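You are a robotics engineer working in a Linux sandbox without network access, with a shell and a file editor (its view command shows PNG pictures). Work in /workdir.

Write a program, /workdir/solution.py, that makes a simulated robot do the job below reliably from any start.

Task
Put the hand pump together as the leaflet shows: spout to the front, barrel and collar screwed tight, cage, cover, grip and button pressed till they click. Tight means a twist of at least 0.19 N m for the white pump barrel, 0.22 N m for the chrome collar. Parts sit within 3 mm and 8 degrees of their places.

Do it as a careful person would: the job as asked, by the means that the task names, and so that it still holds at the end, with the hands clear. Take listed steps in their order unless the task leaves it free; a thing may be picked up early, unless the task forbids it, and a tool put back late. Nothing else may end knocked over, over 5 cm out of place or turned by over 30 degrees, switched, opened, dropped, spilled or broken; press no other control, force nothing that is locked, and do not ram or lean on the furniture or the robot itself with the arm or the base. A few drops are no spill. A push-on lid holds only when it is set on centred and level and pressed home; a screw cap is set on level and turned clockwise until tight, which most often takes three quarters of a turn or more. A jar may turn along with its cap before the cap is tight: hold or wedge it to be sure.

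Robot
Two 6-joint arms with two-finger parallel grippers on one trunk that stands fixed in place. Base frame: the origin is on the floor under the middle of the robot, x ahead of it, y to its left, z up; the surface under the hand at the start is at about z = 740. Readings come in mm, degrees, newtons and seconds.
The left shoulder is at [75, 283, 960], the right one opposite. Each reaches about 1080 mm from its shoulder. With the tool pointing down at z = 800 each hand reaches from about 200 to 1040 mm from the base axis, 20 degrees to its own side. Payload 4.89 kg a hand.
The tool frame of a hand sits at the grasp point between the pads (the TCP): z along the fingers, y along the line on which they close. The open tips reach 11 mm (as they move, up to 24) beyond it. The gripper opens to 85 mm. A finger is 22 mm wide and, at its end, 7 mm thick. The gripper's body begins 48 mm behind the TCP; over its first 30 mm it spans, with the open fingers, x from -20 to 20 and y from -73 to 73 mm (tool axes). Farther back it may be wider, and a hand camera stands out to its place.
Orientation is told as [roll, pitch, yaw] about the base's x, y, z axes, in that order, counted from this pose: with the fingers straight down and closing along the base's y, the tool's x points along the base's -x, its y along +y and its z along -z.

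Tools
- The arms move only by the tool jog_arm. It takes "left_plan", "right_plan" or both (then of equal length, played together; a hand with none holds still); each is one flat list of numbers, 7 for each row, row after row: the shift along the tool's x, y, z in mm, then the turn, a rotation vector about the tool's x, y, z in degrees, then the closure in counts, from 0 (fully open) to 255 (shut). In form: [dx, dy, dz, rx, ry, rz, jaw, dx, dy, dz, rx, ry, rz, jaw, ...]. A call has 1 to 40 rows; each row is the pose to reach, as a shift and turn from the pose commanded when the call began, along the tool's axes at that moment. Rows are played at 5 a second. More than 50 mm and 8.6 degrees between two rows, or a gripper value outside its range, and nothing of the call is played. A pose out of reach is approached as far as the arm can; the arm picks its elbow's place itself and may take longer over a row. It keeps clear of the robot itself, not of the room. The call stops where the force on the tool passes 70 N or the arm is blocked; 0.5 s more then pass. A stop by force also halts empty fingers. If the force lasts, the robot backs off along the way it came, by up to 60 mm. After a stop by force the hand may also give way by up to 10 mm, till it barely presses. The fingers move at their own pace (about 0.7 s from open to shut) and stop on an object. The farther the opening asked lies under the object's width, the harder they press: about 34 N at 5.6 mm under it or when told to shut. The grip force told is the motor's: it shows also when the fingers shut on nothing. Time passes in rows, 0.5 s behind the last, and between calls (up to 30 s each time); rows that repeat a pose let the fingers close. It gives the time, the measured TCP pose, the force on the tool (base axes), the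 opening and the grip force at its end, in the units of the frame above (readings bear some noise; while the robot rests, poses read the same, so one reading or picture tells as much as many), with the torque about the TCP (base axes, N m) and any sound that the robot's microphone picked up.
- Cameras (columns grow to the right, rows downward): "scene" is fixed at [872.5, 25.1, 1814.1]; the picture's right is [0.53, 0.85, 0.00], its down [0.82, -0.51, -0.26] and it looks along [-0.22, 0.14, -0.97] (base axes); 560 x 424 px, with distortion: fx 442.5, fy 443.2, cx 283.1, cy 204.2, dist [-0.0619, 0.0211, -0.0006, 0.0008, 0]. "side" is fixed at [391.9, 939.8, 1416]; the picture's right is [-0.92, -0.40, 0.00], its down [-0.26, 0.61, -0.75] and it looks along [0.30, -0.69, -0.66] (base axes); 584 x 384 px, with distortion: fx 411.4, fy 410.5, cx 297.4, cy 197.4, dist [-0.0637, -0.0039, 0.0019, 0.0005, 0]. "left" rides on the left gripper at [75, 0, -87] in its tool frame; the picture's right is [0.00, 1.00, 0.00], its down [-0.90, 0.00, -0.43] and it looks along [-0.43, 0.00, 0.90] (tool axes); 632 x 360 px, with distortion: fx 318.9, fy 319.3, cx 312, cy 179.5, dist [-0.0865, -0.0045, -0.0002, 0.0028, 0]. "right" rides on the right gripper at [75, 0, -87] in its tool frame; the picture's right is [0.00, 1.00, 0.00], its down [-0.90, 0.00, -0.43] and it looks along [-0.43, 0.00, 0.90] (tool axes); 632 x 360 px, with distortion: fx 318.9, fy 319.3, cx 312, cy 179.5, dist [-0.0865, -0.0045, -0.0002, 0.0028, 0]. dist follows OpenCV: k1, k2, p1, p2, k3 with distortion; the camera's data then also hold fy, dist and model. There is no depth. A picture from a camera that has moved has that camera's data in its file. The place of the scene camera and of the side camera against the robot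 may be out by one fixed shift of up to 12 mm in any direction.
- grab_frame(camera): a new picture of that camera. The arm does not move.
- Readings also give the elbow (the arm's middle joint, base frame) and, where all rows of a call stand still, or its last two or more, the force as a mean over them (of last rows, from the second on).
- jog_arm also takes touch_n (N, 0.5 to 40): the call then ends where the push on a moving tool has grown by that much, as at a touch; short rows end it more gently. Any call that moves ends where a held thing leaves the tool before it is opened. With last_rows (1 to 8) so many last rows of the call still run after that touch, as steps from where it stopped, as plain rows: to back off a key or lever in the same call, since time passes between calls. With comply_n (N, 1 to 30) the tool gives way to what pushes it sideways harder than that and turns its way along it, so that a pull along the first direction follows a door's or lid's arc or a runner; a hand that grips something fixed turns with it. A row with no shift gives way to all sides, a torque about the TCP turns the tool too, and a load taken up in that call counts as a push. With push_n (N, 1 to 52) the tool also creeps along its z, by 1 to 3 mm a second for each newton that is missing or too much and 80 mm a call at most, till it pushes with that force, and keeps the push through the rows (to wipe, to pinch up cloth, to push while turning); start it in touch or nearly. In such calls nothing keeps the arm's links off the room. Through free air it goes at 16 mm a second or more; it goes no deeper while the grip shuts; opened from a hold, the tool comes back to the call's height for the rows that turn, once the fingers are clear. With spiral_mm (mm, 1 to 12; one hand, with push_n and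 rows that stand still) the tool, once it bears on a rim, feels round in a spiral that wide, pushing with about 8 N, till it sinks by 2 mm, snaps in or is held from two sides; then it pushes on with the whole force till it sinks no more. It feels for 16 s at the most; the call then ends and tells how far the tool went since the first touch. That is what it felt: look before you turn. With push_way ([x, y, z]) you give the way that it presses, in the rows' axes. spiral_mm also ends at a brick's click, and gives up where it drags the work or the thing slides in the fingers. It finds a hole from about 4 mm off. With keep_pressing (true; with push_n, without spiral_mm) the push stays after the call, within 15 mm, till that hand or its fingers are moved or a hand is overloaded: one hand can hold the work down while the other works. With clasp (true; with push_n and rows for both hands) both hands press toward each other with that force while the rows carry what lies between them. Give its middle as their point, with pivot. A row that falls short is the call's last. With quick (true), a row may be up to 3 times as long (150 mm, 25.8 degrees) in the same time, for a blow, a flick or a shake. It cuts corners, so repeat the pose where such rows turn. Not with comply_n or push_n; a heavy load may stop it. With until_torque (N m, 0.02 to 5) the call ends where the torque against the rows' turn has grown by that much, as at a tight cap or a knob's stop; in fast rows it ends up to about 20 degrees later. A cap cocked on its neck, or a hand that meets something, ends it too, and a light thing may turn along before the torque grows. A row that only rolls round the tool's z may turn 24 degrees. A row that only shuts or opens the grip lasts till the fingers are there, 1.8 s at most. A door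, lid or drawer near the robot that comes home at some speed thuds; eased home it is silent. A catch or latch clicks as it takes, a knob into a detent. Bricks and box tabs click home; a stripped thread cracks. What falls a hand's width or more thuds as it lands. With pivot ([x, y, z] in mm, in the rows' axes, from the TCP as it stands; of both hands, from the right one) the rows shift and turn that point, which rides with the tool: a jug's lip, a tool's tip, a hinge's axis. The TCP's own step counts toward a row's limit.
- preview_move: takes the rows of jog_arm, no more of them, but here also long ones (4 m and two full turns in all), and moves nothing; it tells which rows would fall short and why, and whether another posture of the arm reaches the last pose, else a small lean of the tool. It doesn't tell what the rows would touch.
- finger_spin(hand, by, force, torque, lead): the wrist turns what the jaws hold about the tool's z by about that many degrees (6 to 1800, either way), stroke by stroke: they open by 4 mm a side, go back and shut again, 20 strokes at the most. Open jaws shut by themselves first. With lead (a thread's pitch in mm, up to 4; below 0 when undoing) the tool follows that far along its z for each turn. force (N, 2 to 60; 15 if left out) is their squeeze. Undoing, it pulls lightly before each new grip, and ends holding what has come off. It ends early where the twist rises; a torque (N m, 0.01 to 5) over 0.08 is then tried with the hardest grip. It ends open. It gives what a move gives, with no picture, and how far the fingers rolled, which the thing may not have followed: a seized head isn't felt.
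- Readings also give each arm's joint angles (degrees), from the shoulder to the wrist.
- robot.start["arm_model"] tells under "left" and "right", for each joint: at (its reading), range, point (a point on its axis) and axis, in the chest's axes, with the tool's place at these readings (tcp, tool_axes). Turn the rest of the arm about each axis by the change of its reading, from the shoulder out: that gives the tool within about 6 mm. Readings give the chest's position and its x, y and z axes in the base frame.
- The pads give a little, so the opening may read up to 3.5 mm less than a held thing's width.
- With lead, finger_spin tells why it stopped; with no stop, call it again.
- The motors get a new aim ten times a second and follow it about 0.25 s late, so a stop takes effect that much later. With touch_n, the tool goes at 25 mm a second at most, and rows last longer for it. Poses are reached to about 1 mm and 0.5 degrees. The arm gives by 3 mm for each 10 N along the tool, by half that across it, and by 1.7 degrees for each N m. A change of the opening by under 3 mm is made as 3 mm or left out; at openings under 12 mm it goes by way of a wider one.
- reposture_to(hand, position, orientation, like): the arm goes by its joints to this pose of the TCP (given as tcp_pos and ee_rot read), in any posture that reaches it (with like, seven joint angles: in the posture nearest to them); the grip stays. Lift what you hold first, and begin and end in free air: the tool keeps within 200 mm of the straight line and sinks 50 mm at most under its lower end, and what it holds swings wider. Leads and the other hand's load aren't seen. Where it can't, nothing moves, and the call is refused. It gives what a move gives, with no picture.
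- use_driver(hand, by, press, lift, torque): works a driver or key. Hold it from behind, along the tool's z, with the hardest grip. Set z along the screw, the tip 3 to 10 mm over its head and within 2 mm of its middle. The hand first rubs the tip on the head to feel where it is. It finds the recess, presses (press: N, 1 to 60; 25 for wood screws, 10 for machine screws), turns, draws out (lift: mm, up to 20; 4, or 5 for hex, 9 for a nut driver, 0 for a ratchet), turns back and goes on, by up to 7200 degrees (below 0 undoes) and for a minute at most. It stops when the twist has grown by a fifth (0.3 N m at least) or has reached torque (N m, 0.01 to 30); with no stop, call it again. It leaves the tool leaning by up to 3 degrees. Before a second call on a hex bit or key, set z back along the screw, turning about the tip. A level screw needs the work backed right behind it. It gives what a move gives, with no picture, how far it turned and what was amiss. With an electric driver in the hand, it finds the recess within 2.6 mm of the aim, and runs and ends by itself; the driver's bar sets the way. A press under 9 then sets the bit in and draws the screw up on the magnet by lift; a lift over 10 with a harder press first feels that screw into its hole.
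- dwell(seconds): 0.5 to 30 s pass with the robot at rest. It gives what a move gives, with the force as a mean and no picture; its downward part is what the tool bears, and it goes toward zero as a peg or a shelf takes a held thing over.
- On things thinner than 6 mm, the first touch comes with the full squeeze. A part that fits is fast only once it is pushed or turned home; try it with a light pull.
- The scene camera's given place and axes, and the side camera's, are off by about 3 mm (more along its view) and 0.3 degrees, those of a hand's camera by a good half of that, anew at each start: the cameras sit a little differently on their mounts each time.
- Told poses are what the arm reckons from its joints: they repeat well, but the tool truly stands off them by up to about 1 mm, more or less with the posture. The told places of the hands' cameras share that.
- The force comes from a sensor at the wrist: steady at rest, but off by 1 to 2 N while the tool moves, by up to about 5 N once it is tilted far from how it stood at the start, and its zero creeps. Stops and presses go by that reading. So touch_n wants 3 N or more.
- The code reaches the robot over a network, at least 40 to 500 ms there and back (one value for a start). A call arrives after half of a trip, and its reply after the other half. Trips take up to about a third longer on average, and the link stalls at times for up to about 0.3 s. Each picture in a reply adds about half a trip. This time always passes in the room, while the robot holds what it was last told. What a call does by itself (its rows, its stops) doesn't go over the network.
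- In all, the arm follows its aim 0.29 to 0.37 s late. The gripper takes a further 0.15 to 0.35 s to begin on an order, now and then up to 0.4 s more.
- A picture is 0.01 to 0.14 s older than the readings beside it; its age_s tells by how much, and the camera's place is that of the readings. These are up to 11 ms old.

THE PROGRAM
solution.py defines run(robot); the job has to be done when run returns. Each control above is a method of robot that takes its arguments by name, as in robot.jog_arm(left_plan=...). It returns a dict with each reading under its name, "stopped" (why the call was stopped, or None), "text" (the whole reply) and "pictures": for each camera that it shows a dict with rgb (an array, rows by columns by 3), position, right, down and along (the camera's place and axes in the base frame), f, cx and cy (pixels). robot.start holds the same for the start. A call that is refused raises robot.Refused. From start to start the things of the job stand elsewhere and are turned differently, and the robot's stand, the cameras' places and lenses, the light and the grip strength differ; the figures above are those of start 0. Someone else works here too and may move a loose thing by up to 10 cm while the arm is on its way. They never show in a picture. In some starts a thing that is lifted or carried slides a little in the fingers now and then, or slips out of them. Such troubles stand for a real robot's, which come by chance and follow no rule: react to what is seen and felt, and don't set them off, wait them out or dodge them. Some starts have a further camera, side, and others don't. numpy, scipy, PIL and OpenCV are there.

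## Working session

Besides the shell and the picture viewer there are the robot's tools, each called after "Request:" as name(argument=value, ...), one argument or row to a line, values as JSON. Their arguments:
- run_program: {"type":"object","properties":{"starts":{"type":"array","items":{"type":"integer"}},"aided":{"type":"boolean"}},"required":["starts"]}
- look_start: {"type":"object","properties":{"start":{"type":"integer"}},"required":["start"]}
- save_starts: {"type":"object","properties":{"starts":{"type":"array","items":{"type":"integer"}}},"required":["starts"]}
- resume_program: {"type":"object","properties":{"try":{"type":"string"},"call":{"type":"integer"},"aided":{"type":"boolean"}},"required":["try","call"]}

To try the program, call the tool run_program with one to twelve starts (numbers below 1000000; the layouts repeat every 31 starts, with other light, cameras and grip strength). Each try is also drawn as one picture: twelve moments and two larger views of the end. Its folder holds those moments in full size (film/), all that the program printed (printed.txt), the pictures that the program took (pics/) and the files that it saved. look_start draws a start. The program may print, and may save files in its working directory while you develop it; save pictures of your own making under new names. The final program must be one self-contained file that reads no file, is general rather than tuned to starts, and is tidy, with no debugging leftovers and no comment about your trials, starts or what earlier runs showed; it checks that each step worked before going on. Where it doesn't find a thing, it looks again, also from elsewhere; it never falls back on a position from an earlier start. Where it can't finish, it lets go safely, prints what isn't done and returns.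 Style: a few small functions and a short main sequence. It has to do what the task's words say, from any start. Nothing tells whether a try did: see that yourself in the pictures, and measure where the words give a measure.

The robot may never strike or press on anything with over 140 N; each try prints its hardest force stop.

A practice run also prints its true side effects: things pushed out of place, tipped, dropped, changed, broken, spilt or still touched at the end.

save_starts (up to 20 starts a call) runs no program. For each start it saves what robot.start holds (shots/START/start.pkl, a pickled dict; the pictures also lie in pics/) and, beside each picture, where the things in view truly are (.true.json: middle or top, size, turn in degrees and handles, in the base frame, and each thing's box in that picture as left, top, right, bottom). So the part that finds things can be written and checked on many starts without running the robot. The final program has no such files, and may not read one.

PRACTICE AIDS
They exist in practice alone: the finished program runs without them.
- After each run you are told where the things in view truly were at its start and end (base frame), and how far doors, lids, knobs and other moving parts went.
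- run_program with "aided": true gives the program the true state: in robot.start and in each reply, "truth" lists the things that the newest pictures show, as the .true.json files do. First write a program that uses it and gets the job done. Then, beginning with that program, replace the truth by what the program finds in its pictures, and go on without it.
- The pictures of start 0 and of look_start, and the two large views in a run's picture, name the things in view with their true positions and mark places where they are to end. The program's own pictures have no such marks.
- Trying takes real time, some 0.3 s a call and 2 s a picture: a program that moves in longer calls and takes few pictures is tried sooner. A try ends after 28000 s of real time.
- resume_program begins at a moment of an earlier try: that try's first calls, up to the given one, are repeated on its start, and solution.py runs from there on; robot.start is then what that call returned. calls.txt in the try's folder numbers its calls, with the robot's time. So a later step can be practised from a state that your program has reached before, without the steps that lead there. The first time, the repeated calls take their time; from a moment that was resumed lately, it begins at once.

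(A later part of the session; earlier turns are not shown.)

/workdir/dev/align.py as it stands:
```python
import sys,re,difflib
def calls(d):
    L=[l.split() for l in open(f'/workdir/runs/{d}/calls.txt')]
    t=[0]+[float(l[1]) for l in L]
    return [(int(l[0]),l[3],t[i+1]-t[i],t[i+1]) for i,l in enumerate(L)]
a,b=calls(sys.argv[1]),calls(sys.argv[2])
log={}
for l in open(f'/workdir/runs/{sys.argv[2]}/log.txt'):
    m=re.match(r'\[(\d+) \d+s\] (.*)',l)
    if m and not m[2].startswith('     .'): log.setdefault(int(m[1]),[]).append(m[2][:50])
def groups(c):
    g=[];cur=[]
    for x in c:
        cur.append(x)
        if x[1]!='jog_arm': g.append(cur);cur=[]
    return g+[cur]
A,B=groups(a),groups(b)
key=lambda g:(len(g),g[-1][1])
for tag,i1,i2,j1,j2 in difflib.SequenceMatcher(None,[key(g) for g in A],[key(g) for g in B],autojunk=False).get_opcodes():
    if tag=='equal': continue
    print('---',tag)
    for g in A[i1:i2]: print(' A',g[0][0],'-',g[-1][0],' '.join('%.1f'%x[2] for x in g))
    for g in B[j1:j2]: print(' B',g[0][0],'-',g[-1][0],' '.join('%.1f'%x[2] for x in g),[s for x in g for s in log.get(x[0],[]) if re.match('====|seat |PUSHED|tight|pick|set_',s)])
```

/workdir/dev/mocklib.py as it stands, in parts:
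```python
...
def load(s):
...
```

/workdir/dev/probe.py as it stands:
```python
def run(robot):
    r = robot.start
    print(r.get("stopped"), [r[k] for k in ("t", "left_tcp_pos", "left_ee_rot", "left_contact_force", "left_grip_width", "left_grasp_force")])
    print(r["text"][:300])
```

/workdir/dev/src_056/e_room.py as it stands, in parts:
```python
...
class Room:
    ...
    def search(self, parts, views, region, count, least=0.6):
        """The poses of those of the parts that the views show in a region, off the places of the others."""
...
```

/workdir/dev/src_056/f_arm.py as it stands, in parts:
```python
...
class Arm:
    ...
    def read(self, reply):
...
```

Request:
resume_program(
  try="057_start2044",
  call=522,
)

```text
start 2044: the program ran to its end; ended at 1261 s after 0 calls; force stops 1, the hardest at 70 N; side effects: hp cover is still touched; picture: runs/066_start2044/film.png
truly, at the start (base frame, mm): blue valve ball middle [673.0, 143.0, 748.0], turned -21.0 degrees; black gasket middle [973.0, -175.0, 747.0], turned 103.0 degrees; chrome spout middle [760.0, 413.0, 758.0], turned -95.0 degrees; green outlet valve middle [964.0, 20.0, 757.0], turned -122.0 degrees; orange plunger middle [940.0, -70.0, 797.0], turned -72.0 degrees; grey guide bush middle [909.0, 109.0, 748.0], turned -159.0 degrees; red rod seal middle [733.0, -217.0, 747.0], turned 71.0 degrees; yellow ball cage middle [706.0, -81.0, 759.0], turned -93.0 degrees; white pump barrel middle [780.0, 249.0, 767.0], turned 140.0 degrees; chrome valve cover middle [780.0, -140.0, 759.0], turned -156.0 degrees; chrome collar middle [862.0, -31.0, 765.0], turned -108.0 degrees; black ribbed grip middle [654.0, 311.0, 750.0], turned 109.0 degrees; grey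 grip button middle [867.0, -96.0, 761.0], turned -151.0 degrees; hand pump leaflet middle [938.0, 370.0, 873.0], turned -90.0 degrees; small draining board middle [810.0, -87.0, 750.0], turned -93.0 degrees
truly, at the end (base frame, mm): black gasket middle [793.0, 131.0, 837.0], turned 113.0 degrees; chrome spout middle [760.0, 130.0, 857.0], turned -89.0 degrees; green outlet valve middle [738.0, 129.0, 876.0], turned -108.0 degrees; orange plunger middle [794.0, 131.0, 871.0], turned -55.0 degrees; white pump barrel middle [794.0, 130.0, 835.0], turned 169.0 degrees; chrome valve cover middle [740.0, 130.0, 901.0], turned -126.0 degrees; chrome collar middle [794.0, 130.0, 884.0], turned -115.0 degrees; black ribbed grip middle [654.0, 311.0, 750.0], turned 109.0 degrees; grey grip button middle [871.0, -98.0, 760.0], turned -152.0 degrees; small draining board middle [812.0, -88.0, 750.0], turned -93.0 degrees; hand pump leaflet middle [938.0, 370.0, 873.0], turned -90.0 degrees
None [1261.0, [732.7, 130.5, 922.9], [-0.1, -0.1, -0.1], [0.3, 0.2, 0.5], 23.8, 31.6]
t: 1261.0
left_tcp_pos: [732.7, 130.5, 922.9]
left_ee_rot: [-0.1, -0.1, -0.1]
left_contact_force: [0.3, 0.2, 0.5]
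left_ft_torque: [-0.04, 0.05, 0.02]
left_grip_width: 23.8
left_grasp_force: 31.6
left_joint angles: [12.7, 36.4, 0.0, 74.1, 110.6, 90.0, 12.6]
left_elbow: [305.0, 358.1, 1301.9]
right_tc
```

```bash
cd /workdir; cp dev/final_056.py solution.py
```

```text
(no output)
```

```bash
cd /workdir; cp dev/probe.py solution.py
```

```text
(no output)
```

Request:
resume_program(
  try="057_start2044",
  call=504,
)

```text
start 2044: the program ran to its end; ended at 1222 s after 0 calls; force stops 1, the hardest at 70 N; side effects: hp valve is still touched; picture: runs/067_start2044/film.png
truly, at the start (base frame, mm): blue valve ball middle [673.0, 143.0, 748.0], turned -21.0 degrees; black gasket middle [973.0, -175.0, 747.0], turned 103.0 degrees; chrome spout middle [760.0, 413.0, 758.0], turned -95.0 degrees; green outlet valve middle [964.0, 20.0, 757.0], turned -122.0 degrees; orange plunger middle [940.0, -70.0, 797.0], turned -72.0 degrees; grey guide bush middle [909.0, 109.0, 748.0], turned -159.0 degrees; red rod seal middle [733.0, -217.0, 747.0], turned 71.0 degrees; yellow ball cage middle [706.0, -81.0, 759.0], turned -93.0 degrees; white pump barrel middle [780.0, 249.0, 767.0], turned 140.0 degrees; chrome valve cover middle [780.0, -140.0, 759.0], turned -156.0 degrees; chrome collar middle [862.0, -31.0, 765.0], turned -108.0 degrees; black ribbed grip middle [654.0, 311.0, 750.0], turned 109.0 degrees; grey grip button middle [867.0, -96.0, 761.0], turned -151.0 degrees; hand pump leaflet middle [938.0, 370.0, 873.0], turned -90.0 degrees; small draining board middle [810.0, -87.0, 750.0], turned -93.0 degrees
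truly, at the end (base frame, mm): black gasket middle [793.0, 131.0, 837.0], turned 113.0 degrees; chrome spout middle [760.0, 130.0, 857.0], turned -89.0 degrees; green outlet valve middle [738.0, 129.0, 876.0], turned -108.0 degrees; orange plunger middle [794.0, 131.0, 871.0], turned -55.0 degrees; white pump barrel middle [794.0, 130.0, 835.0], turned 169.0 degrees; chrome valve cover middle [782.0, -141.0, 759.0], turned -156.0 degrees; chrome collar middle [794.0, 130.0, 884.0], turned -115.0 degrees; black ribbed grip middle [654.0, 311.0, 750.0], turned 109.0 degrees; grey grip button middle [871.0, -98.0, 760.0], turned -152.0 degrees; small draining board middle [812.0, -88.0, 750.0], turned -93.0 degrees; hand pump leaflet middle [938.0, 370.0, 873.0], turned -90.0 degrees
stopped in row 7 (left hand): the force on the tool passed its limit at 70 N (the readings are from after the stop); the commanded pose is now the measured one [1221.5, [738.6, 130.4, 909.1], [-0.3, 0.1, 0.0], [0.0, 0.1, 1.7], 0.0, 35.9]
t: 1221.5
left_tcp_pos: [738.6, 130.4, 909.1]
left_ee_rot: [-0.3, 0.1, 0.0]
left_contact_force: [0.0, 0.1, 1.7]
left_ft_torque: [0.02, 0.08, 0.01]
left_grip_width: 0.0
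left_grasp_force: 35.9
left_joint angles: [12.5, 37.9, 0.0, 73.7, 111.6, 89.6, 12.5]
left_elbow: [313.0, 357.1, 1294.9]
right_tcp_po
```

```bash
cd /workdir; cp dev/final_056.py solution.py
```

```text
(no output)
```

```bash
cd /workdir; cat > dev/seats.py <<'E'
import glob,re,collections,numpy as np
S=collections.defaultdict(list); N=collections.Counter(); R=collections.defaultdict(list)
for f in sorted(glob.glob('/workdir/runs/0[3-9]*/log.txt')):
    if int(f.split('/')[-2][:3])<38: continue
    cur=None
    for l in open(f):
        m=re.search(r'\] seat (\w+)',l)
        if m: cur=m[1]; lifts=0; zs=[]
        if cur and "'touch_n': 15" in l: lifts+=1; zs.append(last)
        m=re.search(r"touch_n': 5\} \[\s*([-\d.]+)\s+([-\d.]+)\s+([-\d.]+)",l)
        if m: last=float(m[3])
        m=re.search(r'seated (\w+) \[\s*([-\d.]+)\s+([-\d.]+)\s+([-\d.]+)',l)
        if m and cur:
            S[m[1]].append(float(m[4])); N[m[1],lifts]+=1
            R[m[1]]+=[round(z-last+float(m[4]),1) for z in zs]; cur=None
for k,v in S.items():
    v=np.sort(v); print(k,len(v),'min %.1f med %.1f'%(v[0],np.median(v)),'top',v[-9:].tolist(),'| retries',{n:c for (p,n),c in sorted(N.items()) if p==k and n},'| rims',sorted(R[k])[:14])
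E
python3 dev/seats.py
```

```text
ball 45 min -1.1 med -0.2 top [-0.1, 0.0, 0.1, 0.1, 0.1, 0.1, 0.4, 0.6, 0.7] | retries {} | rims []
cage 45 min -0.4 med 1.3 top [1.4, 1.4, 1.4, 1.5, 1.5, 1.5, 1.5, 1.7, 1.8] | retries {} | rims []
barrel 44 min 5.3 med 6.2 top [6.3, 6.3, 6.3, 6.4, 6.4, 6.4, 6.4, 6.4, 6.5] | retries {} | rims []
gasket 33 min 40.9 med 42.8 top [43.1, 43.1, 43.2, 43.3, 43.5, 43.5, 43.8, 43.9, 44.2] | retries {} | rims []
spout 33 min -0.3 med 0.1 top [0.2, 0.2, 0.2, 0.2, 0.3, 0.3, 0.3, 0.3, 0.4] | retries {} | rims []
plunger 33 min -2.5 med 0.0 top [0.1, 0.1, 0.2, 0.2, 0.2, 0.4, 1.7, 1.8, 2.4] | retries {} | rims []
bush 33 min -0.6 med 0.2 top [0.3, 0.3, 0.3, 0.3, 0.5, 0.7, 5.9, 6.0, 6.3] | retries {} | rims []
seal 51 min -1.5 med -0.1 top [29.0, 29.0, 29.1, 29.6, 29.8, 30.0, 30.1, 30.1, 30.2] | retries {1: 1, 2: 3, 4: 2, 6: 4} | rims [26.9, 27.6, 27.6, 27.6, 28.1, 28.2, 28.4, 28.5, 28.6, 28.6, 28.9, 29.0, 29.0, 29.1]
collar 33 min 5.3 med 6.1 top [6.2, 6.2, 6.2, 6.3, 6.3, 6.3, 6.4, 6.4, 6.4] | retries {} | rims []
valve 27 min -0.0 med 5.7 top [6.3, 6.3, 6.3, 6.4, 6.5, 6.6, 6.6, 6.6, 6.9] | retries {} | rims []
cover 27 min 1.2 med 1.5 top [6.6, 6.7, 6.8, 6.8, 6.9, 6.9, 6.9, 7.0, 7.0] | retries {2: 10} | rims [7.0, 7.1, 7.1, 7.2, 7.3, 7.3, 7.3, 7.3, 7.4, 7.5, 7.5, 7.5, 7.5, 7.6]
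grip 27 min 1.0 med 1.4 top [1.5, 1.5, 1.5, 1.5, 1.6, 1.6, 1.6, 1.8, 3.3] | retries {} | rims []
button 27 min 0.9 med 1.2 top [1.4, 1.4, 1.4, 1.4, 1.4, 1.5, 1.5, 1.6, 2.7] | retries {} | rims []
```

```bash
cd /workdir
for s in 2034 2036; do cat runs/056_start$s/printed.txt; python3 dev/align.py 056_start$s 058_start$s | cut -c1-330; done
```

```text
The barrel is tight at 0.66 N m.
the left arm did not get where it should: 
the plunger slipped out of the fingers
The collar is tight at 0.67 N m.
The pump is put together.
--- replace
 A 129 - 145 1.4 2.4 1.3 1.3 1.3 1.1 2.2 1.3 2.3 1.1 1.6 2.3 1.1 1.6 1.1 2.8 0.1
 B 129 - 146 1.4 2.4 1.7 1.3 1.4 1.1 1.9 1.3 2.3 1.1 1.8 1.3 2.3 1.1 1.9 1.1 2.8 0.1 ['PUSHED cage 0.5 clicked True', '==== INSTALL barrel last jog_arm']
--- replace
 A 172 - 181 1.3 2.8 3.1 1.5 0.9 0.9 1.3 1.3 2.6 0.1
 B 173 - 184 1.3 3.0 3.1 1.5 0.9 0.9 0.9 0.9 1.3 1.4 2.5 0.1 ['==== INSTALL gasket last jog_arm']
--- replace
 A 247 - 260 1.2 2.1 2.1 0.9 1.5 9.2 4.3 1.7 2.4 10.5 0.9 1.3 1.6 0.1
 A 261 - 262 4.4 0.1
 A 263 - 265 5.1 3.1 0.1
 A 266 - 267 2.3 0.0
 A 268 - 269 3.5 0.1
 A 270 - 271 4.4 0.1
 A 272 - 274 4.3 3.4 0.1
 A 275 - 276 2.1 0.1
 A 277 - 278 2.0 0.1
 A 279 - 280 2.0 0.1
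 A 281 - 283 3.7 2.1 0.1
 A 284 - 285 2.0 0.1
 A 286 - 287 2.0 0.1
 A 288 - 289 2.1 0.0
 A 290 - 291 2.1 0.1
 A 292 - 293 2.0 0.1
 A 294 - 295 8.9 0.1
 B 250 - 257 1.2 2.1 1.3 0.9 1.5 9.1 4.3 0.1 ['set_down left [766. 380. 740.] tilt 0']
 B 258 - 263 1.4 2.1 1.3 1.3 1.5 0.1 []
--- replace
 A 441 - 453 1.3 3.0 3.1 1.6 0.9 0.9 0.9 0.9 0.9 1.3 1.3 1.6 0.1
 B 409 - 419 1.3 3.2 3.1 1.5 1.0 0.8 1.0 1.3 1.3 1.6 0.1 []
The barrel is tight at 0.73 N m.
the plunger does not go on
The collar is tight at 0.54 N m.
The pump is put together.
--- replace
 A 128 - 141 1.7 2.7 1.5 1.6 1.5 1.4 2.2 1.6 2.5 1.4 2.0 1.4 3.2 0.3
 B 128 - 140 1.7 2.7 1.5 1.6 1.6 1.4 2.2 2.5 1.4 2.0 1.3 3.2 0.3 ['PUSHED cage 0.4 clicked True', '==== INSTALL barrel last jog_arm']
--- insert
 B 146 - 147 9.9 0.3 []
 B 148 - 157 1.5 2.4 2.4 1.1 1.8 3.1 1.5 1.5 2.1 0.2 ['set_down left [720. 446. 740.] tilt 0', '==== INSTALL barrel last jog_arm']
 B 158 - 159 4.8 0.5 []
 B 160 - 162 5.4 3.4 0.2 []
 B 163 - 164 3.8 0.3 []
 B 165 - 166 5.6 0.3 []
 B 167 - 168 4.4 0.3 []
 B 169 - 170 3.4 0.3 []
 B 171 - 172 4.8 0.3 []
 B 173 - 174 4.7 0.3 ['pick left barrel lean 52 tool tilt 47 [-11.9   0. ']
--- replace
 A 188 - 201 1.5 3.5 3.3 1.8 1.1 1.2 1.1 1.1 1.2 1.1 1.8 1.6 2.6 0.4
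 B 216 - 240 1.6 3.4 3.4 1.6 1.1 1.1 1.2 1.2 1.1 1.1 1.2 1.1 1.2 1.1 1.2 1.2 1.1 1.2 1.2 1.1 1.2 1.5 1.6 2.6 0.3 ['==== INSTALL gasket last jog_arm']
--- delete
 A 274 - 279 1.7 2.1 1.6 1.5 2.5 0.3
 A 280 - 281 4.9 0.3
 A 282 - 284 5.4 3.3 0.3
 A 285 - 286 6.5 0.3
 A 287 - 293 1.5 2.4 1.7 1.2 1.7 5.3 0.3
 A 294 - 346 1.5 5.0 1.4 3.8 1.4 4.8 1.4 3.8 1.4 4.8 1.5 3.8 1.4 4.8 1.5 3.8 1.4 4.8 1.4 3.8 1.4 4.8 1.5 3.8 1.4 4.8 1.4 3.9 1.3 4.8 1.5 3.8 1.4 4.9 1.5 3.8 1.4 4.7 1.5 3.8 1.4 1.5 1.3 1.3 1.6 1.3 1.4 4.8 1.5 3.8 2.0 6.0 0.3
--- replace
 A 475 - 495 1.5 3.2 3.4 1.7 1.2 1.1 1.2 1.1 1.2 1.1 1.2 1.1 1.2 1.2 1.1 1.2 1.1 1.7 1.6 1.8 0.2
 B 441 - 452 1.5 1.6 3.4 1.9 1.2 1.1 1.2 1.1 1.8 1.5 1.9 0.5 []
--- insert
 B 517 - 524 1.5 2.4 2.4 1.1 1.7 3.3 3.9 0.3 ['seat grip', '==== INSTALL grip last jog_arm']
 B 525 - 526 5.9 0.3 []
 B 527 - 528 3.1 0.3 ['pick left grip lean 0 tool tilt 0 [ 0.   0.  26.5]']
 B 529 - 530 5.5 0.2 []
```

```bash
cd /workdir; cat > dev/probe.py <<'E'
def run(robot):
    print(robot.start["text"][:1100])
E
cp dev/probe.py solution.py; grep -E '^\[(24[7-9]|25[0-9]) ' runs/058_start2034/log.txt | cut -c1-170; ls runs/056_start2036/pics | sed -n '120,160p' | tr '\n' ' '; grep -c grab runs/056_start2036/calls.txt;  awk '$4=="grab_frame"{n++; if ($1>255 && $1<350) printf "%s=pic%d ", $1, n}' runs/056_start2036/calls.txt
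```

```text
[247 574s]   examine 0.78 plunger at [ 812.2 -154.6  789. ] tilt 0.0
[247 574s]   examine 0.78 plunger at [ 812.2 -154.6  789. ] tilt 0.0
[247 574s] located plunger at [ 812.2 -154.6  789. ] tilt 0.0
[247 574s] pick left plunger lean 15 tool tilt 15 [-3.7  2.1 68.4]
[248 580s]      . jog l 14  [ 796.8 -146.5  856.4] [ -0.2 -15.  -26.9] F [-0.1 -0.3  0.2] w 23.2 0.0 tz 0.01 
[250 581s]      . jog l 2  [ 803.2 -149.6  832.5] [ -0.2 -15.  -26.9] F [ 0.2 -0.4  0.1] w 23.2 0.0 tz 0.02 
[251 583s]      . jog l 6 {'touch_n': 4} [ 808.9 -152.7  808.4] [ -0.2 -15.  -26.9] F [ 0.1 -0.4  0.7] w 23.2 0.1 tz 0.02 
[252 585s]      . jog l 1  [ 808.9 -152.7  808.5] [ -0.2 -15.  -26.9] F [ 0.3 -0.2  0.8] w 12.0 21.0 tz 0.02 
[253 586s]      . jog l 1  [ 808.9 -152.7  808.5] [ -0.1 -15.  -26.9] F [ 0.5 -0.4  1. ] w 12.0 20.9 tz 0.02 
[254 587s]      . jog l 4  [ 808.7 -152.5  843.5] [ -0.2 -15.  -26.9] F [ 0.  -0.4 -0.2] w 12.0 21.1 tz -0.01 
[254 587s] set_down left [766. 380. 740.] tilt 0
[255 596s]      . jog l 40  [685.2 286.9 904.9] [  0.8 -14.7 -10.1] F [ 0.  -0.8  0.1] w 12.0 21.6 tz 0.02 
[256 600s]      . jog l 18  [762.3 380.1 844.6] [  0.1 -15.1  -3.3] F [-0.8 -0.3  0.3] w 12.0 21.6 tz 0.01 
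[257 600s]   hold plunger at [766.2 379.9 825.1] tilt 0.2 changed [0. 0. 0. 0. 0. 0.]
[258 602s]      . jog l 3  [761.9 380.  823.4] [  0.1 -15.1  -3.3] F [-0.3 -0.1 -0.1] w 12.0 21.3 tz 0.01 
[259 604s]      . jog l 5 {'touch_n': 4} [762.3 380.2 808.2] [  0.1 -15.1  -3.3] F [ 0.3 -0.4  0.9] w 12.0 21.0 tz 0.03 stopped in row 5 (left hand): the force on the too
202_left.png 209_left.json 209_left.png 237_left.json 237_left.png 240_left.json 240_left.png 243_left.json 243_left.png 245_left.json 245_left.png 253_left.json 253_left.png 273_left.json 273_left.png 275_left.json 275_left.png 279_left.json 279_left.png 281_left.json 281_left.png 288_left.json 288_left.png 300_left.json 300_left.png 302_left.json 302_left.png 305_left.json 305_left.png 307_left.json 307_left.png 315_left.json 315_left.png 321_left.json 321_left.png 323_left.json 323_left.png 327_left.json 327_left.png 329_left.json 329_left.png 127
259=pic68 261=pic69 264=pic70 266=pic71 273=pic72 279=pic73 281=pic74 284=pic75 286=pic76 293=pic77 346=pic78 
```

Request:
resume_program(
  try="056_start2034",
  call=253,
)

```text
start 2034: the program ran to its end; ended at 602 s after 0 calls; force stops 0; side effects: hp plunger is still touched; picture: runs/068_start2034/film.png
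truly, at the start (base frame, mm): blue valve ball middle [832.0, 150.0, 748.0], turned -52.0 degrees; black gasket middle [705.0, 174.0, 742.0], turned -14.0 degrees; chrome spout middle [687.0, 540.0, 758.0], turned 106.0 degrees; green outlet valve middle [994.0, -121.0, 749.0], turned -113.0 degrees; orange plunger middle [812.0, -155.0, 789.0], turned 156.0 degrees; grey guide bush middle [814.0, -83.0, 756.0], turned 27.0 degrees; red rod seal middle [891.0, -137.0, 748.0], turned 121.0 degrees; yellow ball cage middle [689.0, -5.0, 759.0], turned -90.0 degrees; white pump barrel middle [776.0, 382.0, 785.0], turned -60.0 degrees; chrome valve cover middle [742.0, -66.0, 759.0], turned -99.0 degrees; chrome collar middle [813.0, 82.0, 765.0], turned -67.0 degrees; black ribbed grip middle [670.0, 399.0, 750.0], turned -53.0 degrees; grey grip button middle [829.0, -10.0, 763.0], turned -90.0 degrees
truly, at the end (base frame, mm): blue valve ball middle [794.0, 230.0, 809.0], turned 8.0 degrees; black gasket middle [793.0, 231.0, 837.0], turned -11.0 degrees; chrome spout middle [759.0, 230.0, 857.0], turned -90.0 degrees; orange plunger middle [759.0, 380.0, 790.0], turned -171.0 degrees; grey guide bush middle [814.0, -83.0, 756.0], turned 27.0 degrees; red rod seal middle [891.0, -137.0, 748.0], turned 121.0 degrees; yellow ball cage middle [794.0, 230.0, 811.0], turned -63.0 degrees; white pump barrel middle [794.0, 230.0, 835.0], turned -62.0 degrees; chrome valve cover middle [742.0, -66.0, 759.0], turned -99.0 degrees; chrome collar middle [813.0, 82.0, 765.0], turned -67.0 degrees; black ribbed grip middle [668.0, 411.0, 750.0], turned -51.0 degrees; grey grip button middle [829.0, -10.0, 763.0], turned -90.0 degrees; hand pump leaflet middle [938.0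, 470.0, 873.0], turned -90.0 degrees; white hose elbow middle [739.0, 750.0, 769.0], turned -90.0 degrees; green pressure sensor middle [804.0, 760.0, 762.0], turned -90.0 degrees; small draining board middle [794.0, -5.0, 750.0], turned -90.0 degrees
t: 602.4
left_tcp_pos: [763.6, 382.0, 853.6]
left_ee_rot: [-0.2, -15.4, -3.2]
left_contact_force: [-0.8, -1.2, 18.8]
left_mean force: [-0.88, -1.24, 18.42]
left_ft_torque: [-0.14, -0.02, -0.01]
left_grip_width: 12.0
left_grasp_force: 34.6
left_joint angles: [-9.1, 33.1, 0.0, 97.5, 145.7, 86.5, -11.8]
left_elbow: [291.1, 450.0, 1315.8]
right_tcp_pos: [519.7, -540.9, 1059.4]
right_ee_rot: [0.1, 0.0, 0.0]
right_contact_force: [-0.4, -0.2, -0.1]
right_mean force: [-0.61, 0.02, -0.02]
right_ft_torque: [0.01, -0.05, -0.01]
right_grip_width: 85.1
right_grasp_force: 0.0
right_joint angles: [-31.0, -3.6, 0.0, 105.8, 102.1, 90.0, -31.0]
right_elbow: [41.0, -399.9, 1384.0]
left joints allow a turn about the tool's z of: [160.0, -180.0]
chest position: [-0.4, -0.3, 960.1]
chest axes: [[1.0, 0.0, 0.0005], [0.0, 1.0, 0.0003], [-0.0005, -0.0003, 1.0]]
```

```bash
cd /workdir; cp dev/final_056.py solution.py
```

```text
(no output)
```

```bash
cd /workdir; python3 - <<'E'
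import json,glob,re
from PIL import Image,ImageDraw
d='runs/056_start2036'
L=[l.split() for l in open(d+'/calls.txt')]
g=[int(l[0]) for l in L if l[3]=='grab_frame']
P=sorted(glob.glob(d+'/pics/*_*.png'),key=lambda f:int(re.findall(r'(\d+)_\w+\.png',f)[0]))
P=[p for p in P if not p.split('/')[-1].startswith('000')]
print(len(g),len(P))
m=dict(zip(g,P))
ks=[k for k in g if 260<k<375]
print([(k,m[k].split('/')[-1]) for k in ks])
ks=[266,273,279,286,293,346]
S=Image.new('RGB',(632*2,360*3))
for i,k in enumerate(ks):
    im=Image.open(m[k]).convert('RGB'); ImageDraw.Draw(im).text((5,5),str(k),fill='yellow'); S.paste(im,(632*(i%2),360*(i//2)))
S.save('/tmp/s.png')
E
```

```text
127 127
[(261, '302_left.png'), (264, '305_left.png'), (266, '307_left.png'), (273, '315_left.png'), (279, '321_left.png'), (281, '323_left.png'), (284, '327_left.png'), (286, '329_left.png'), (293, '336_left.png'), (346, '392_left.png'), (352, '399_left.png'), (354, '401_left.png'), (357, '404_left.png'), (359, '406_left.png'), (366, '413_left.png')]
```

View /tmp/s.png

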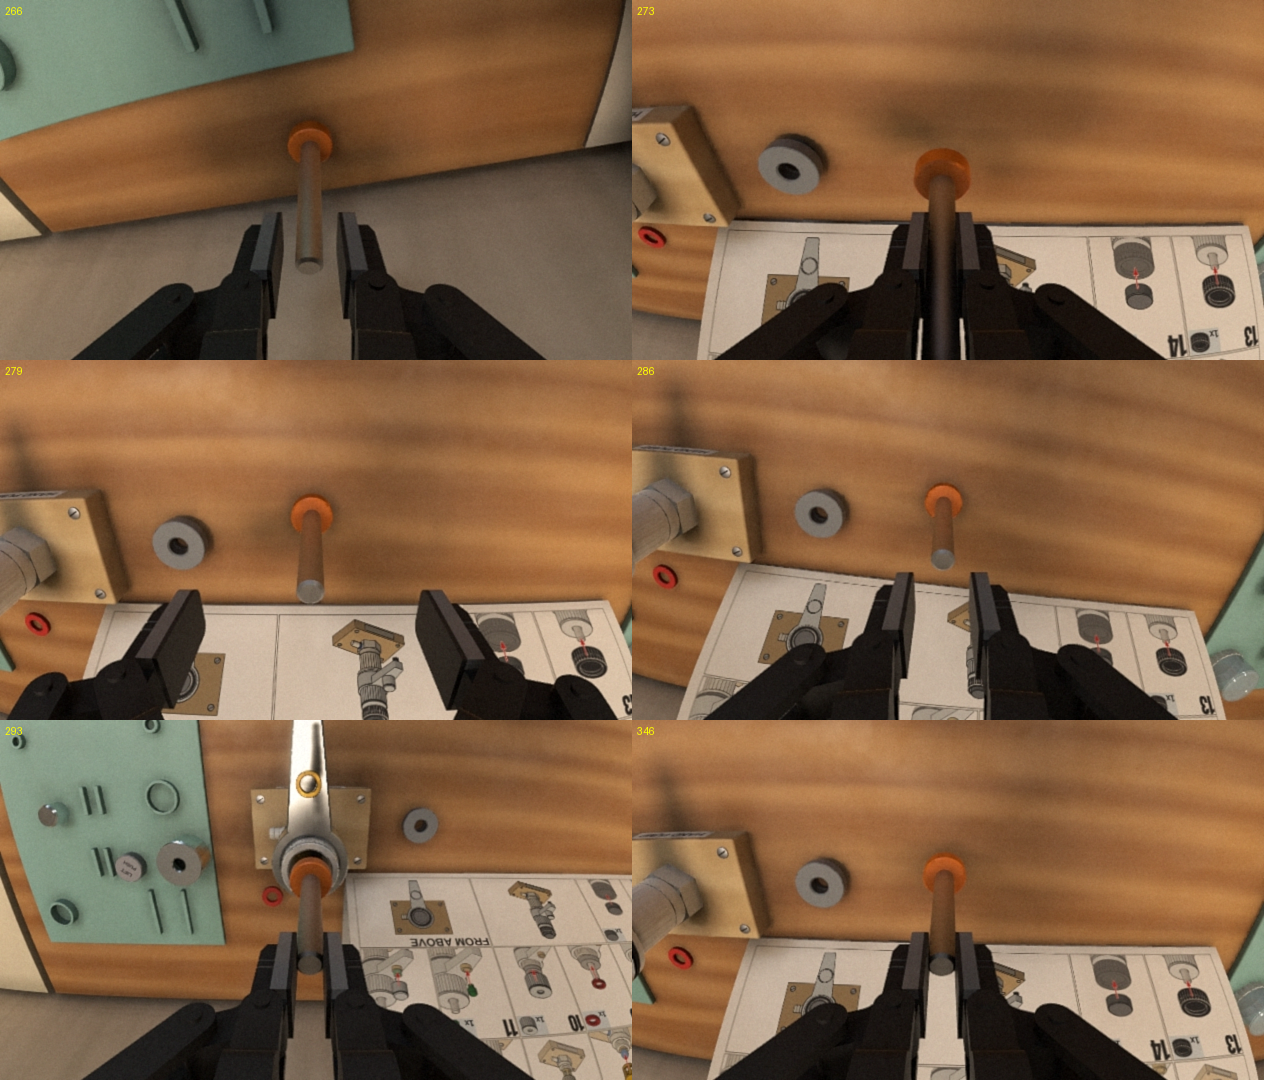

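```bash
cd /workdir; cat > dev/rims.py <<'E'
import glob,re,numpy as np,sys
num=lambda s:[float(x) for x in s.split()]
for name in ('valve','cover'):
  print(name)
  for f in sorted(glob.glob('/workdir/runs/0[4-9]*/log.txt')):
    if int(f.split('/')[-2][:3])<int(sys.argv[1]): continue
    L=open(f).read().split('\n'); seat=None
    for i,l in enumerate(L):
        m=re.search(r'spout yaw \S+ seat \[([^\]]*)\]',l)
        if m: seat=np.array(num(m[1]))
        if re.search(r'\] seat '+name,l) and seat is not None:
            B=L[i:i+60]; h=next((x for x in B[:5] if 'hold '+name in x),None)
            if not h: continue
            hold=np.array(num(re.search(r'at \[([^\]]*)\]',h)[1])); err=re.search(r'err \[([^\]]*)\]',h)
            j=B.index(h); t0=np.array(num(re.search(r'\d +\[([^\]]*)\]',B[j-1].split('jog')[1])[1]))
            t1=[np.array(num(re.search(r"\} \[([^\]]*)\]",x)[1])) for x in B if "touch_n': 5" in x][0]
            s=next((x for x in B if 'seated '+name in x),''); k=B.index(s) if s else 0
            retries=sum("touch_n': 15" in x for x in B[:k])
            p=next((x for x in B[k:] if "touch_n': 7" in x),None); pz=num(re.search(r"\} \[([^\]]*)\]",p)[1])[2] if p else 0
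            print('  ',f.split('/')[-2],'aim-off',(hold-seat+t1-t0)[:2].round(1),'aside %.1f'%(hold-t0)[0],'err',err and err[1],'retries',retries,'seated',s.split('[')[-1],'press z',pz)
E
python3 dev/rims.py 44
```

```text
valve
   044_start10 aim-off [-0.5 -0.2] aside -0.3 err  0.8 -0.6  0.2 retries 0 seated -0.5 -0.2  0.2] press z 909.0
   044_start107 aim-off [-0.4  0. ] aside 0.0 err -0.3  0.3 -0.1 retries 0 seated -0.4  0.1  0.2] press z 909.0
   044_start14 aim-off [ 0.3 -0.3] aside 0.4 err -0.8 -0.5 -0.  retries 0 seated  0.2 -0.3  6.6] press z 909.6
   044_start23 aim-off [-0.9 -0.2] aside 0.1 err -0.  -0.2 -0.1 retries 0 seated -0.9 -0.2  0.4] press z 909.1
   044_start24 aim-off [-0.5 -0.1] aside -0.1 err 0.4 0.6 0.1 retries 0 seated -0.5 -0.2  0.3] press z 908.8
   044_start25 aim-off [-0.1 -0.5] aside 0.0 err -0.2  0.3  0.4 retries 0 seated -0.2 -0.4  0.7] press z 908.2
   044_start5 aim-off [ 0.2 -0.3] aside -0.1 err  0.   0.3 -0.4 retries 0 seated  0.1 -0.2  6.2] press z 909.0
   044_start6 aim-off [0.1 0. ] aside -0.1 err -0.1  0.7  0.3 retries 0 seated 0.1 0.1 6.5] press z 909.5
   058_start2034 aim-off [-0.1  0.6] aside -0.6 err None retries 0 seated -0.1  0.3  6.2] press z 908.7
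   058_start2036 aim-off [ 0.5 -0.4] aside -0.4 err None retries 0 seated  0.5 -0.5  6.3] press z 908.7
   058_start2044 aim-off [0.1 0. ] aside 0.1 err None retries 0 seated  0.1 -0.1  0.2] press z 909.0
cover
   044_start10 aim-off [-0.4  0.4] aside -0.3 err  0.3  0.3 -0.4 retries 0 seated -0.5  0.4  6.8] press z 915.1
   044_start107 aim-off [-0.4 -0.1] aside -0.3 err -0.  -0.4  0.  retries 0 seated -0.4 -0.   1.3] press z 915.2
   044_start14 aim-off [ 1.  -0.6] aside -0.1 err  0.1 -0.5  0.4 retries 2 seated -1.1 -0.1  1.2] press z 915.9
   044_start23 aim-off [ 0.  -0.1] aside 0.0 err -0.   0.3 -0.5 retries 0 seated -0.  -0.3  1.3] press z 915.2
   044_start24 aim-off [-0.4 -0.3] aside -0.3 err -0.4  0.3  0.6 retries 0 seated -0.4 -0.   1.7] press z 915.2
   044_start25 aim-off [ 0.2 -0.1] aside 0.3 err  0.4 -0.3  0.8 retries 0 seated  0.1 -0.1  6.8] press z 914.7
   044_start5 aim-off [ 0.  -0.1] aside -0.4 err  0.1  0.3 -0.5 retries 0 seated -0.  -0.   6.9] press z 915.3
   044_start6 aim-off [ 0.  -0.2] aside -0.1 err  0.2  0.6 -0.5 retries 0 seated -0.1 -0.5  6.6] press z 915.3
   058_start2034 aim-off [0.  0.1] aside -0.2 err None retries 0 seated -0.   0.1  6.9] press z 915.2
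   058_start2036 aim-off [-0.5  0.2] aside -0.2 err None retries 0 seated -0.4 -0.1  1.3] press z 915.0
   058_start2044 aim-off [ 0.9 -0.3] aside 6.9 err None retries 2 seated -0.6 -0.1  1.2] press z 915.3
```

```bash
cd /workdir; python3 - <<'E'
import glob,re,numpy as np,pickle
np.set_printoptions(precision=2,suppress=True)
for f in sorted(glob.glob('runs/04[1-4]*/log.txt')+glob.glob('runs/03[5-8]*/log.txt')+glob.glob('runs/058*/log.txt')):
    s=open(f).read()
    seats=re.findall(r'spout yaw (\S+) seat \[([^\]]*)\]',s); ax=re.search(r'axis left \[([^\]]*)\]',s)
    if not seats or not ax or 'PUSHED cover' not in s: continue
    seat=np.array([float(x) for x in seats[-1][1].split()]); ax=np.array([float(x) for x in ax[1].split(',')])
    try:
        t=pickle.load(open(f.replace('log.txt','rec.pkl'),'rb'))['views'][-1]['truth']
    except Exception as e: t={}
    g=lambda k: np.array(t[k]['centre'])[:2] if k in t else None
    print(f.split('/')[1],'seat-axis',(seat-ax)[:2],'| true cover-barrel',g('cover')-g('barrel') if g('cover') is not None else None,'valve',g('valve')-g('barrel') if g('valve') is not None else None,'| seat-true cover',seat[:2]-g('cover') if g('cover') is not None else None,'axis err',ax[:2]-g('barrel') if g('barrel') is not None else None)
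E
```

```text
037_start103 seat-axis [-54.62  -1.56] | true cover-barrel [-55.  -2.] valve [-55.  -2.] | seat-true cover [0.4 0.6] axis err [0.02 0.16]
037_start107 seat-axis [-55.04  -2.36] | true cover-barrel [-56.  -3.] valve [-55.  -3.] | seat-true cover [0.8 0.6] axis err [-0.16 -0.04]
037_start112 seat-axis [-55.35  -1.33] | true cover-barrel [-56.  -1.] valve [-56.  -1.] | seat-true cover [ 0.5 -0.4] axis err [-0.15 -0.07]
037_start120 seat-axis [-54.66  -1.46] | true cover-barrel [-56.  -1.] valve [-55.  -2.] | seat-true cover [ 1.2 -0.2] axis err [-0.14  0.26]
037_start121 seat-axis [-55.22  -1.86] | true cover-barrel [-56.  -2.] valve [-55.  -2.] | seat-true cover [0.5 0.1] axis err [-0.28 -0.04]
037_start122 seat-axis [-55.52  -0.89] | true cover-barrel [-56.  -1.] valve [-56.  -1.] | seat-true cover [0.3 0.1] axis err [-0.18 -0.01]
037_start123 seat-axis [-54.81  -1.14] | true cover-barrel [-56.  -1.] valve [-55.  -1.] | seat-true cover [ 0.9 -0.4] axis err [-0.29 -0.26]
037_start24 seat-axis [-54.94   1.03] | true cover-barrel [-56.   1.] valve [-56.   0.] | seat-true cover [ 1.2 -0.2] axis err [ 0.14 -0.23]
038_start124 seat-axis [-54.74   1.06] | true cover-barrel [-56.   1.] valve [-56.   1.] | seat-true cover [0.7 0.1] axis err [-0.56  0.04]
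038_start125 seat-axis [-54.44   1.66] | true cover-barrel [-56.   2.] valve [-55.   2.] | seat-true cover [1.9 0. ] axis err [0.34 0.34]
038_start126 seat-axis [-55.04  -1.87] | true cover-barrel [-56.  -2.] valve [-55.  -2.] | seat-true cover [1. 0.] axis err [ 0.04 -0.13]
038_start127 seat-axis [-54.84   0.93] | true cover-barrel [-56.   1.] valve [-57.   1.] | seat-true cover [1.2 0.1] axis err [0.04 0.17]
038_start131 seat-axis [-54.4   -0.21] | true cover-barrel [-55.   0.] valve [-55.   0.] | seat-true cover [0.8 0. ] axis err [0.2  0.21]
038_start132 seat-axis [-55.2   -1.12] | true cover-barrel [-56.  -1.] valve [-56.  -1.] | seat-true cover [ 0.8 -0.3] axis err [ 0.   -0.18]
038_start133 seat-axis [-54.67  -1.15] | true cover-barrel [-56.  -1.] valve [-55.  -2.] | seat-true cover [ 1.  -0.5] axis err [-0.33 -0.35]
038_start137 seat-axis [-54.96   1.25] | true cover-barrel [-56.   1.] valve [-56.   1.] | seat-true cover [0.9 0.3] axis err [-0.14  0.05]
043_start1015 seat-axis [-54.42  -0.07] | true cover-barrel [-56.   0.] valve [-56.   0.] | seat-true cover [1.5 1.1] axis err [-0.08  1.17]
043_start1018 seat-axis [-54.79  -0.09] | true cover-barrel [-56.   0.] valve [-55.  -1.] | seat-true cover [1. 0.] axis err [-0.21  0.09]
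043_start103 seat-axis [-55.06  -0.19] | true cover-barrel [-56.   0.] valve [-56.   0.] | seat-true cover [1. 0.] axis err [0.06 0.19]
043_start112 seat-axis [-54.94  -0.65] | true cover-barrel [-56.  -1.] valve [-55.  -1.] | seat-true cover [0.9 0.3] axis err [-0.16 -0.05]
043_start120 seat-axis [-54.91  -0.33] | true cover-barrel [-56.   0.] valve [-57.   0.] | seat-true cover [1. 0.] axis err [-0.09  0.33]
043_start13 seat-axis [-54.32  -0.32] | true cover-barrel [-55.   0.] valve [-55.   0.] | seat-true cover [ 0.7 -0.4] axis err [ 0.02 -0.08]
043_start131 seat-axis [-54.62  -0.14] | true cover-barrel [-56.   0.] valve [-55.   0.] | seat-true cover [1.7 0.1] axis err [0.32 0.24]
043_start22 seat-axis [-54.85   0.07] | true cover-barrel [-56.   0.] valve [-57.   0.] | seat-true cover [ 1.2 -0.1] axis err [ 0.05 -0.17]
044_start10 seat-axis [-54.73  -0.23] | true cover-barrel [-56.   0.] valve [-55.   0.] | seat-true cover [1.6 0.1] axis err [0.33 0.33]
044_start107 seat-axis [-54.77  -0.16] | true cover-barrel [-56.   0.] valve [-55.   0.] | seat-true cover [ 1.1 -0.1] axis err [-0.13  0.06]
044_start14 seat-axis [-54.41   0.86] | true cover-barrel [-55.   1.] valve [-55.   1.] | seat-true cover [ 0.5 -0.2] axis err [-0.09 -0.06]
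044_start23 seat-axis [-54.97  -0.11] | true cover-barrel [-56.   0.] valve [-56.  -1.] | seat-true cover [1.2 0. ] axis err [0.17 0.11]
044_start24 seat-axis [-54.91  -0.5 ] | true cover-barrel [-56.  -1.] valve [-55.  -1.] | seat-true cover [1.2 0.3] axis err [ 0.11 -0.2 ]
044_start25 seat-axis [-55.22  -0.14] | true cover-barrel [-56.   0.] valve [-55.   0.] | seat-true cover [ 0.6 -0.2] axis err [-0.18 -0.06]
044_start5 seat-axis [-55.12  -0.5 ] | true cover-barrel [-56.  -1.] valve [-56.   0.] | seat-true cover [0.9 0.5] axis err [0.02 0.  ]
044_start6 seat-axis [-54.85   0.07] | true cover-barrel [-56.   0.] valve [-57.   0.] | seat-true cover [1.1 0.6] axis err [-0.05  0.53]
058_start2034 seat-axis [-55.07  -0.28] | true cover-barrel None valve None | seat-true cover None axis err None
058_start2036 seat-axis [-54.89   0.25] | true cover-barrel None valve None | seat-true cover None axis err None
058_start2044 seat-axis [-54.41  -0.3 ] | true cover-barrel None valve None | seat-true cover None axis err None
```

```bash
cd /workdir; cat dev/lib.py | head -60; cat dev/ed.py; grep -n "SPOUT_SEAT" src/*.py | cut -c1-170; grep -n "^def fit" -A38 src/c_vision.py
```

```text
import sys,glob,pickle,time; sys.path[:0]=['/workdir/dev']
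exec(''.join(open(f).read() for f in sorted(glob.glob('/workdir/src/[a-y]_*.py'))))
from PIL import Image
from viz import sheet
from data import survey as load_survey
np.set_printoptions(precision=2,suppress=True,linewidth=170)
def crop(view,rgb,target,half,px,items,hiding=()):
    uv=view.project(np.array([target],float))[0]; h=half/view.scale(np.array(target,float)); k=px/(2*h)
    M=np.array([[k,0,px/2-k*uv[0]],[0,k,px/2-k*uv[1]]]); im=cv2.warpAffine(rgb,M,(px,px),flags=cv2.INTER_CUBIC)
    for shape,T,col in items:
        P,_=shape.outline(into(T,view.frame[:3,3]),half/22)
        for u,v in view.project(carry(T,P))@M[:,:2].T+M[:,2]:
            if abs(u)<3000 and abs(v)<3000: cv2.circle(im,(int(u*16),int(v*16)),14,col,-1,cv2.LINE_AA,4)
    return im
def told_tool(c): return pose(c['position'],np.c_[c['right'],c['down'],c['along']])@np.linalg.inv(CAMERA)
def survey_views(s):
    V,T,st=load_survey(s); cams={'left':Camera(),'right':Camera()}
    views=[]
    for c in V:
        v=View(c,cams[c['side']],pose(c['p'],c['R']),c['w']); v.rgb=c['rgb']; v.side=c['side']; views.append(v)
    for side in cams: cams[side].balance([v for v in views if v.side==side])
    return views,T
def yaw_of(T): return np.degrees(np.arctan2(T[1,0],T[0,0]))
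def room_views(s):
    views,T=survey_views(s); r=pickle.load(open(f'/workdir/dev/rooms/room{s}.pkl','rb'))
    for v in views: v.camera.mount=r['mounts'][v.side]; v.seen[v.cover(LEAFLET,r['leaf'],4)]=UNSEEN; v.seen[v.cover(BASE,r['base'],2)]=UNSEEN
    allowed=np.all(abs(into(r['table'],level(AREA,TABLE))[...,:2])<r['half']+2,-1)
    for o,h in r['others']: allowed&=AREA[...,1]<o[1,3]-h[1]-3
    ground=lambda xy: TABLE+8*(BOARD.distance(into(r['board'],level(xy,TABLE+4)))<0)
    return views,T,allowed,ground,r
PART={p.name:p for p in PARTS}
def recorded(run):
    """views (dict by call number) and room of a logged run"""
    d=pickle.load(open(f'/workdir/runs/{run}/rec.pkl','rb')); room=Room(); cams={'left':Camera(),'right':Camera()}; views={}
    if d['snaps']:
        s=d['snaps'][min(d['snaps'])]
        room.base,room.leaflet,room.table,room.tops=s['base'],s['leaflet'],s['table'],s['tops']
        room.fixtures=[(Shape(*[Tube(*b) if isinstance(b,tuple) else Hull(b) for b in bs]),U) for bs,U in s['fixtures']]
        room.parts={PART[k]:U for k,U in s['parts'].items()}
        for c,e in zip(cams.values(),s['arms']): c.mount,c.tint=e['mount'],e['tint']
    class Lazy(dict):
        def __missing__(self,n):
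            e=info[n]; pic=dict(e['pic']); pic['rgb']=cv2.imdecode(pic['rgb'],1)
            v=View(pic,cams[e['side']],e['tool'],e['width']); v.rgb=pic['rgb']; v.info=e
            at(n); self[n]=room.hide(v); return v
    info={e['n']:e for e in d['views']}
    def at(n):
        room.parts={PART[k]:U for k,U in info[n]['parts'].items()}
        ks=[k for k in d['snaps'] if k<n]; room.fitted=[PART[k] for k in d['snaps'][max(ks)]['fitted']] if ks else []
    return Lazy(),info,room,at
import glob
def sub(f,a,b):
    f,=glob.glob('/workdir/src/'+f+'*'); s=open(f).read(); assert s.count(a)==1,(f,s.count(a),a); open(f,'w').write(s.replace(a,b))
src/b_models.py:10:SPOUT_SEAT, GASKET_WALL = 55.0, 24.3
src/b_models.py:42:SPOUT = Part("spout", GREY, CHROME, Shape(Tube(22, 28, 0, 28), Tube(5, 7.5, 28, 36, SPOUT_SEAT), Tube(0, 6, 0, 12, 88),
src/e_room.py:124:            T[:2, 3] = carry(self.parts[SPOUT], [SPOUT_SEAT, 0, 0])[:2]
src/h_job.py:89:    views = look_at(arms, SPOUT, 70, [SPOUT_SEAT, 0, 36])
154:def fit(shape, T, views, spread, reaches=(5, 4, 3, 2, 2), axes=np.eye(3), hiding=()):
155-    """Moves a shape onto the pictures' edges; spread is how far it may shift and turn along the axes."""
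156-    prior = np.kron(np.eye(2), axes.T) / np.array(spread, float)[:, None]
157-    moved = np.zeros(6)
158-    for reach in reaches:
159-        pivot, rows, wanted = carry(T, shape.middle), [prior], [-prior @ moved]
160-        for view in views:
161-            P, J, offset = edge_equations(view, shape, T, reach, hiding)
162-            rows.append(levers(P - pivot, J))
163-            wanted.append(offset)
164-        step = np.linalg.lstsq(np.vstack(rows), np.concatenate(wanted), rcond=None)[0]
165-        T, moved = nudge(T, step, pivot), moved + step
166-    return T
167-
168-
169-def centre_camera(shape, T, views):
170-    """Searches the sideways shifts of a thing and of the camera on its hand that suit views from all round."""
171-    span, options = np.arange(-14, 14.1, 0.7), grid(*[np.arange(-7, 7.1, 1)] * 4)
172-    score = 0
173-    for view in views:
174-        scores = view.overlay(shape, T, grid(span, span, [0])).reshape(len(span), -1).astype(np.float32)
175-        shifts = options[:, :2] - options[:, 2:] @ view.tool[:2, :2].T
176-        score = score + sample(cv2.GaussianBlur(scores, (0, 0), 0.7), (shifts[:, ::-1] - span[0]) / 0.7)
177-    thing, camera = np.c_[options[score.argmax()].reshape(2, 2), np.zeros(2)]
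178-    views[0].camera.mount = shifted(views[0].camera.mount, camera)
179-    return shifted(T, thing)
180-
181-
182-def calibrate(shapes, poses, views, reaches):
183-    """Fits the cameras' mounts together with the poses of things that stand on the table."""
184-    cameras = list(dict.fromkeys(view.camera for view in views))
185-    prior = np.diag(1 / np.array([2, 2, 2, 0.2, 0.2, 0.2] * len(cameras) + [20, 20, 0.1, 0.02, 0.02, 10] * len(shapes)))
186-    for reach in reaches:
187-        moved = [departure(camera.mount, CAMERA) for camera in cameras] + [np.eye(6)[2] * (T[2, 3] - TABLE) for T in poses]
188-        rows, wanted = [prior], [-prior @ np.concatenate(moved)]
189-        for view, (k, shape) in itertools.product(views, enumerate(shapes)):
190-            P, J, offset = edge_equations(view, shape, poses[k], reach)
191-            row, on_tool = np.zeros((len(P), len(moved), 6)), J @ view.tool[:3, :3]
192-            row[:, len(cameras) + k] = levers(P - poses[k][:3, 3], J)
```

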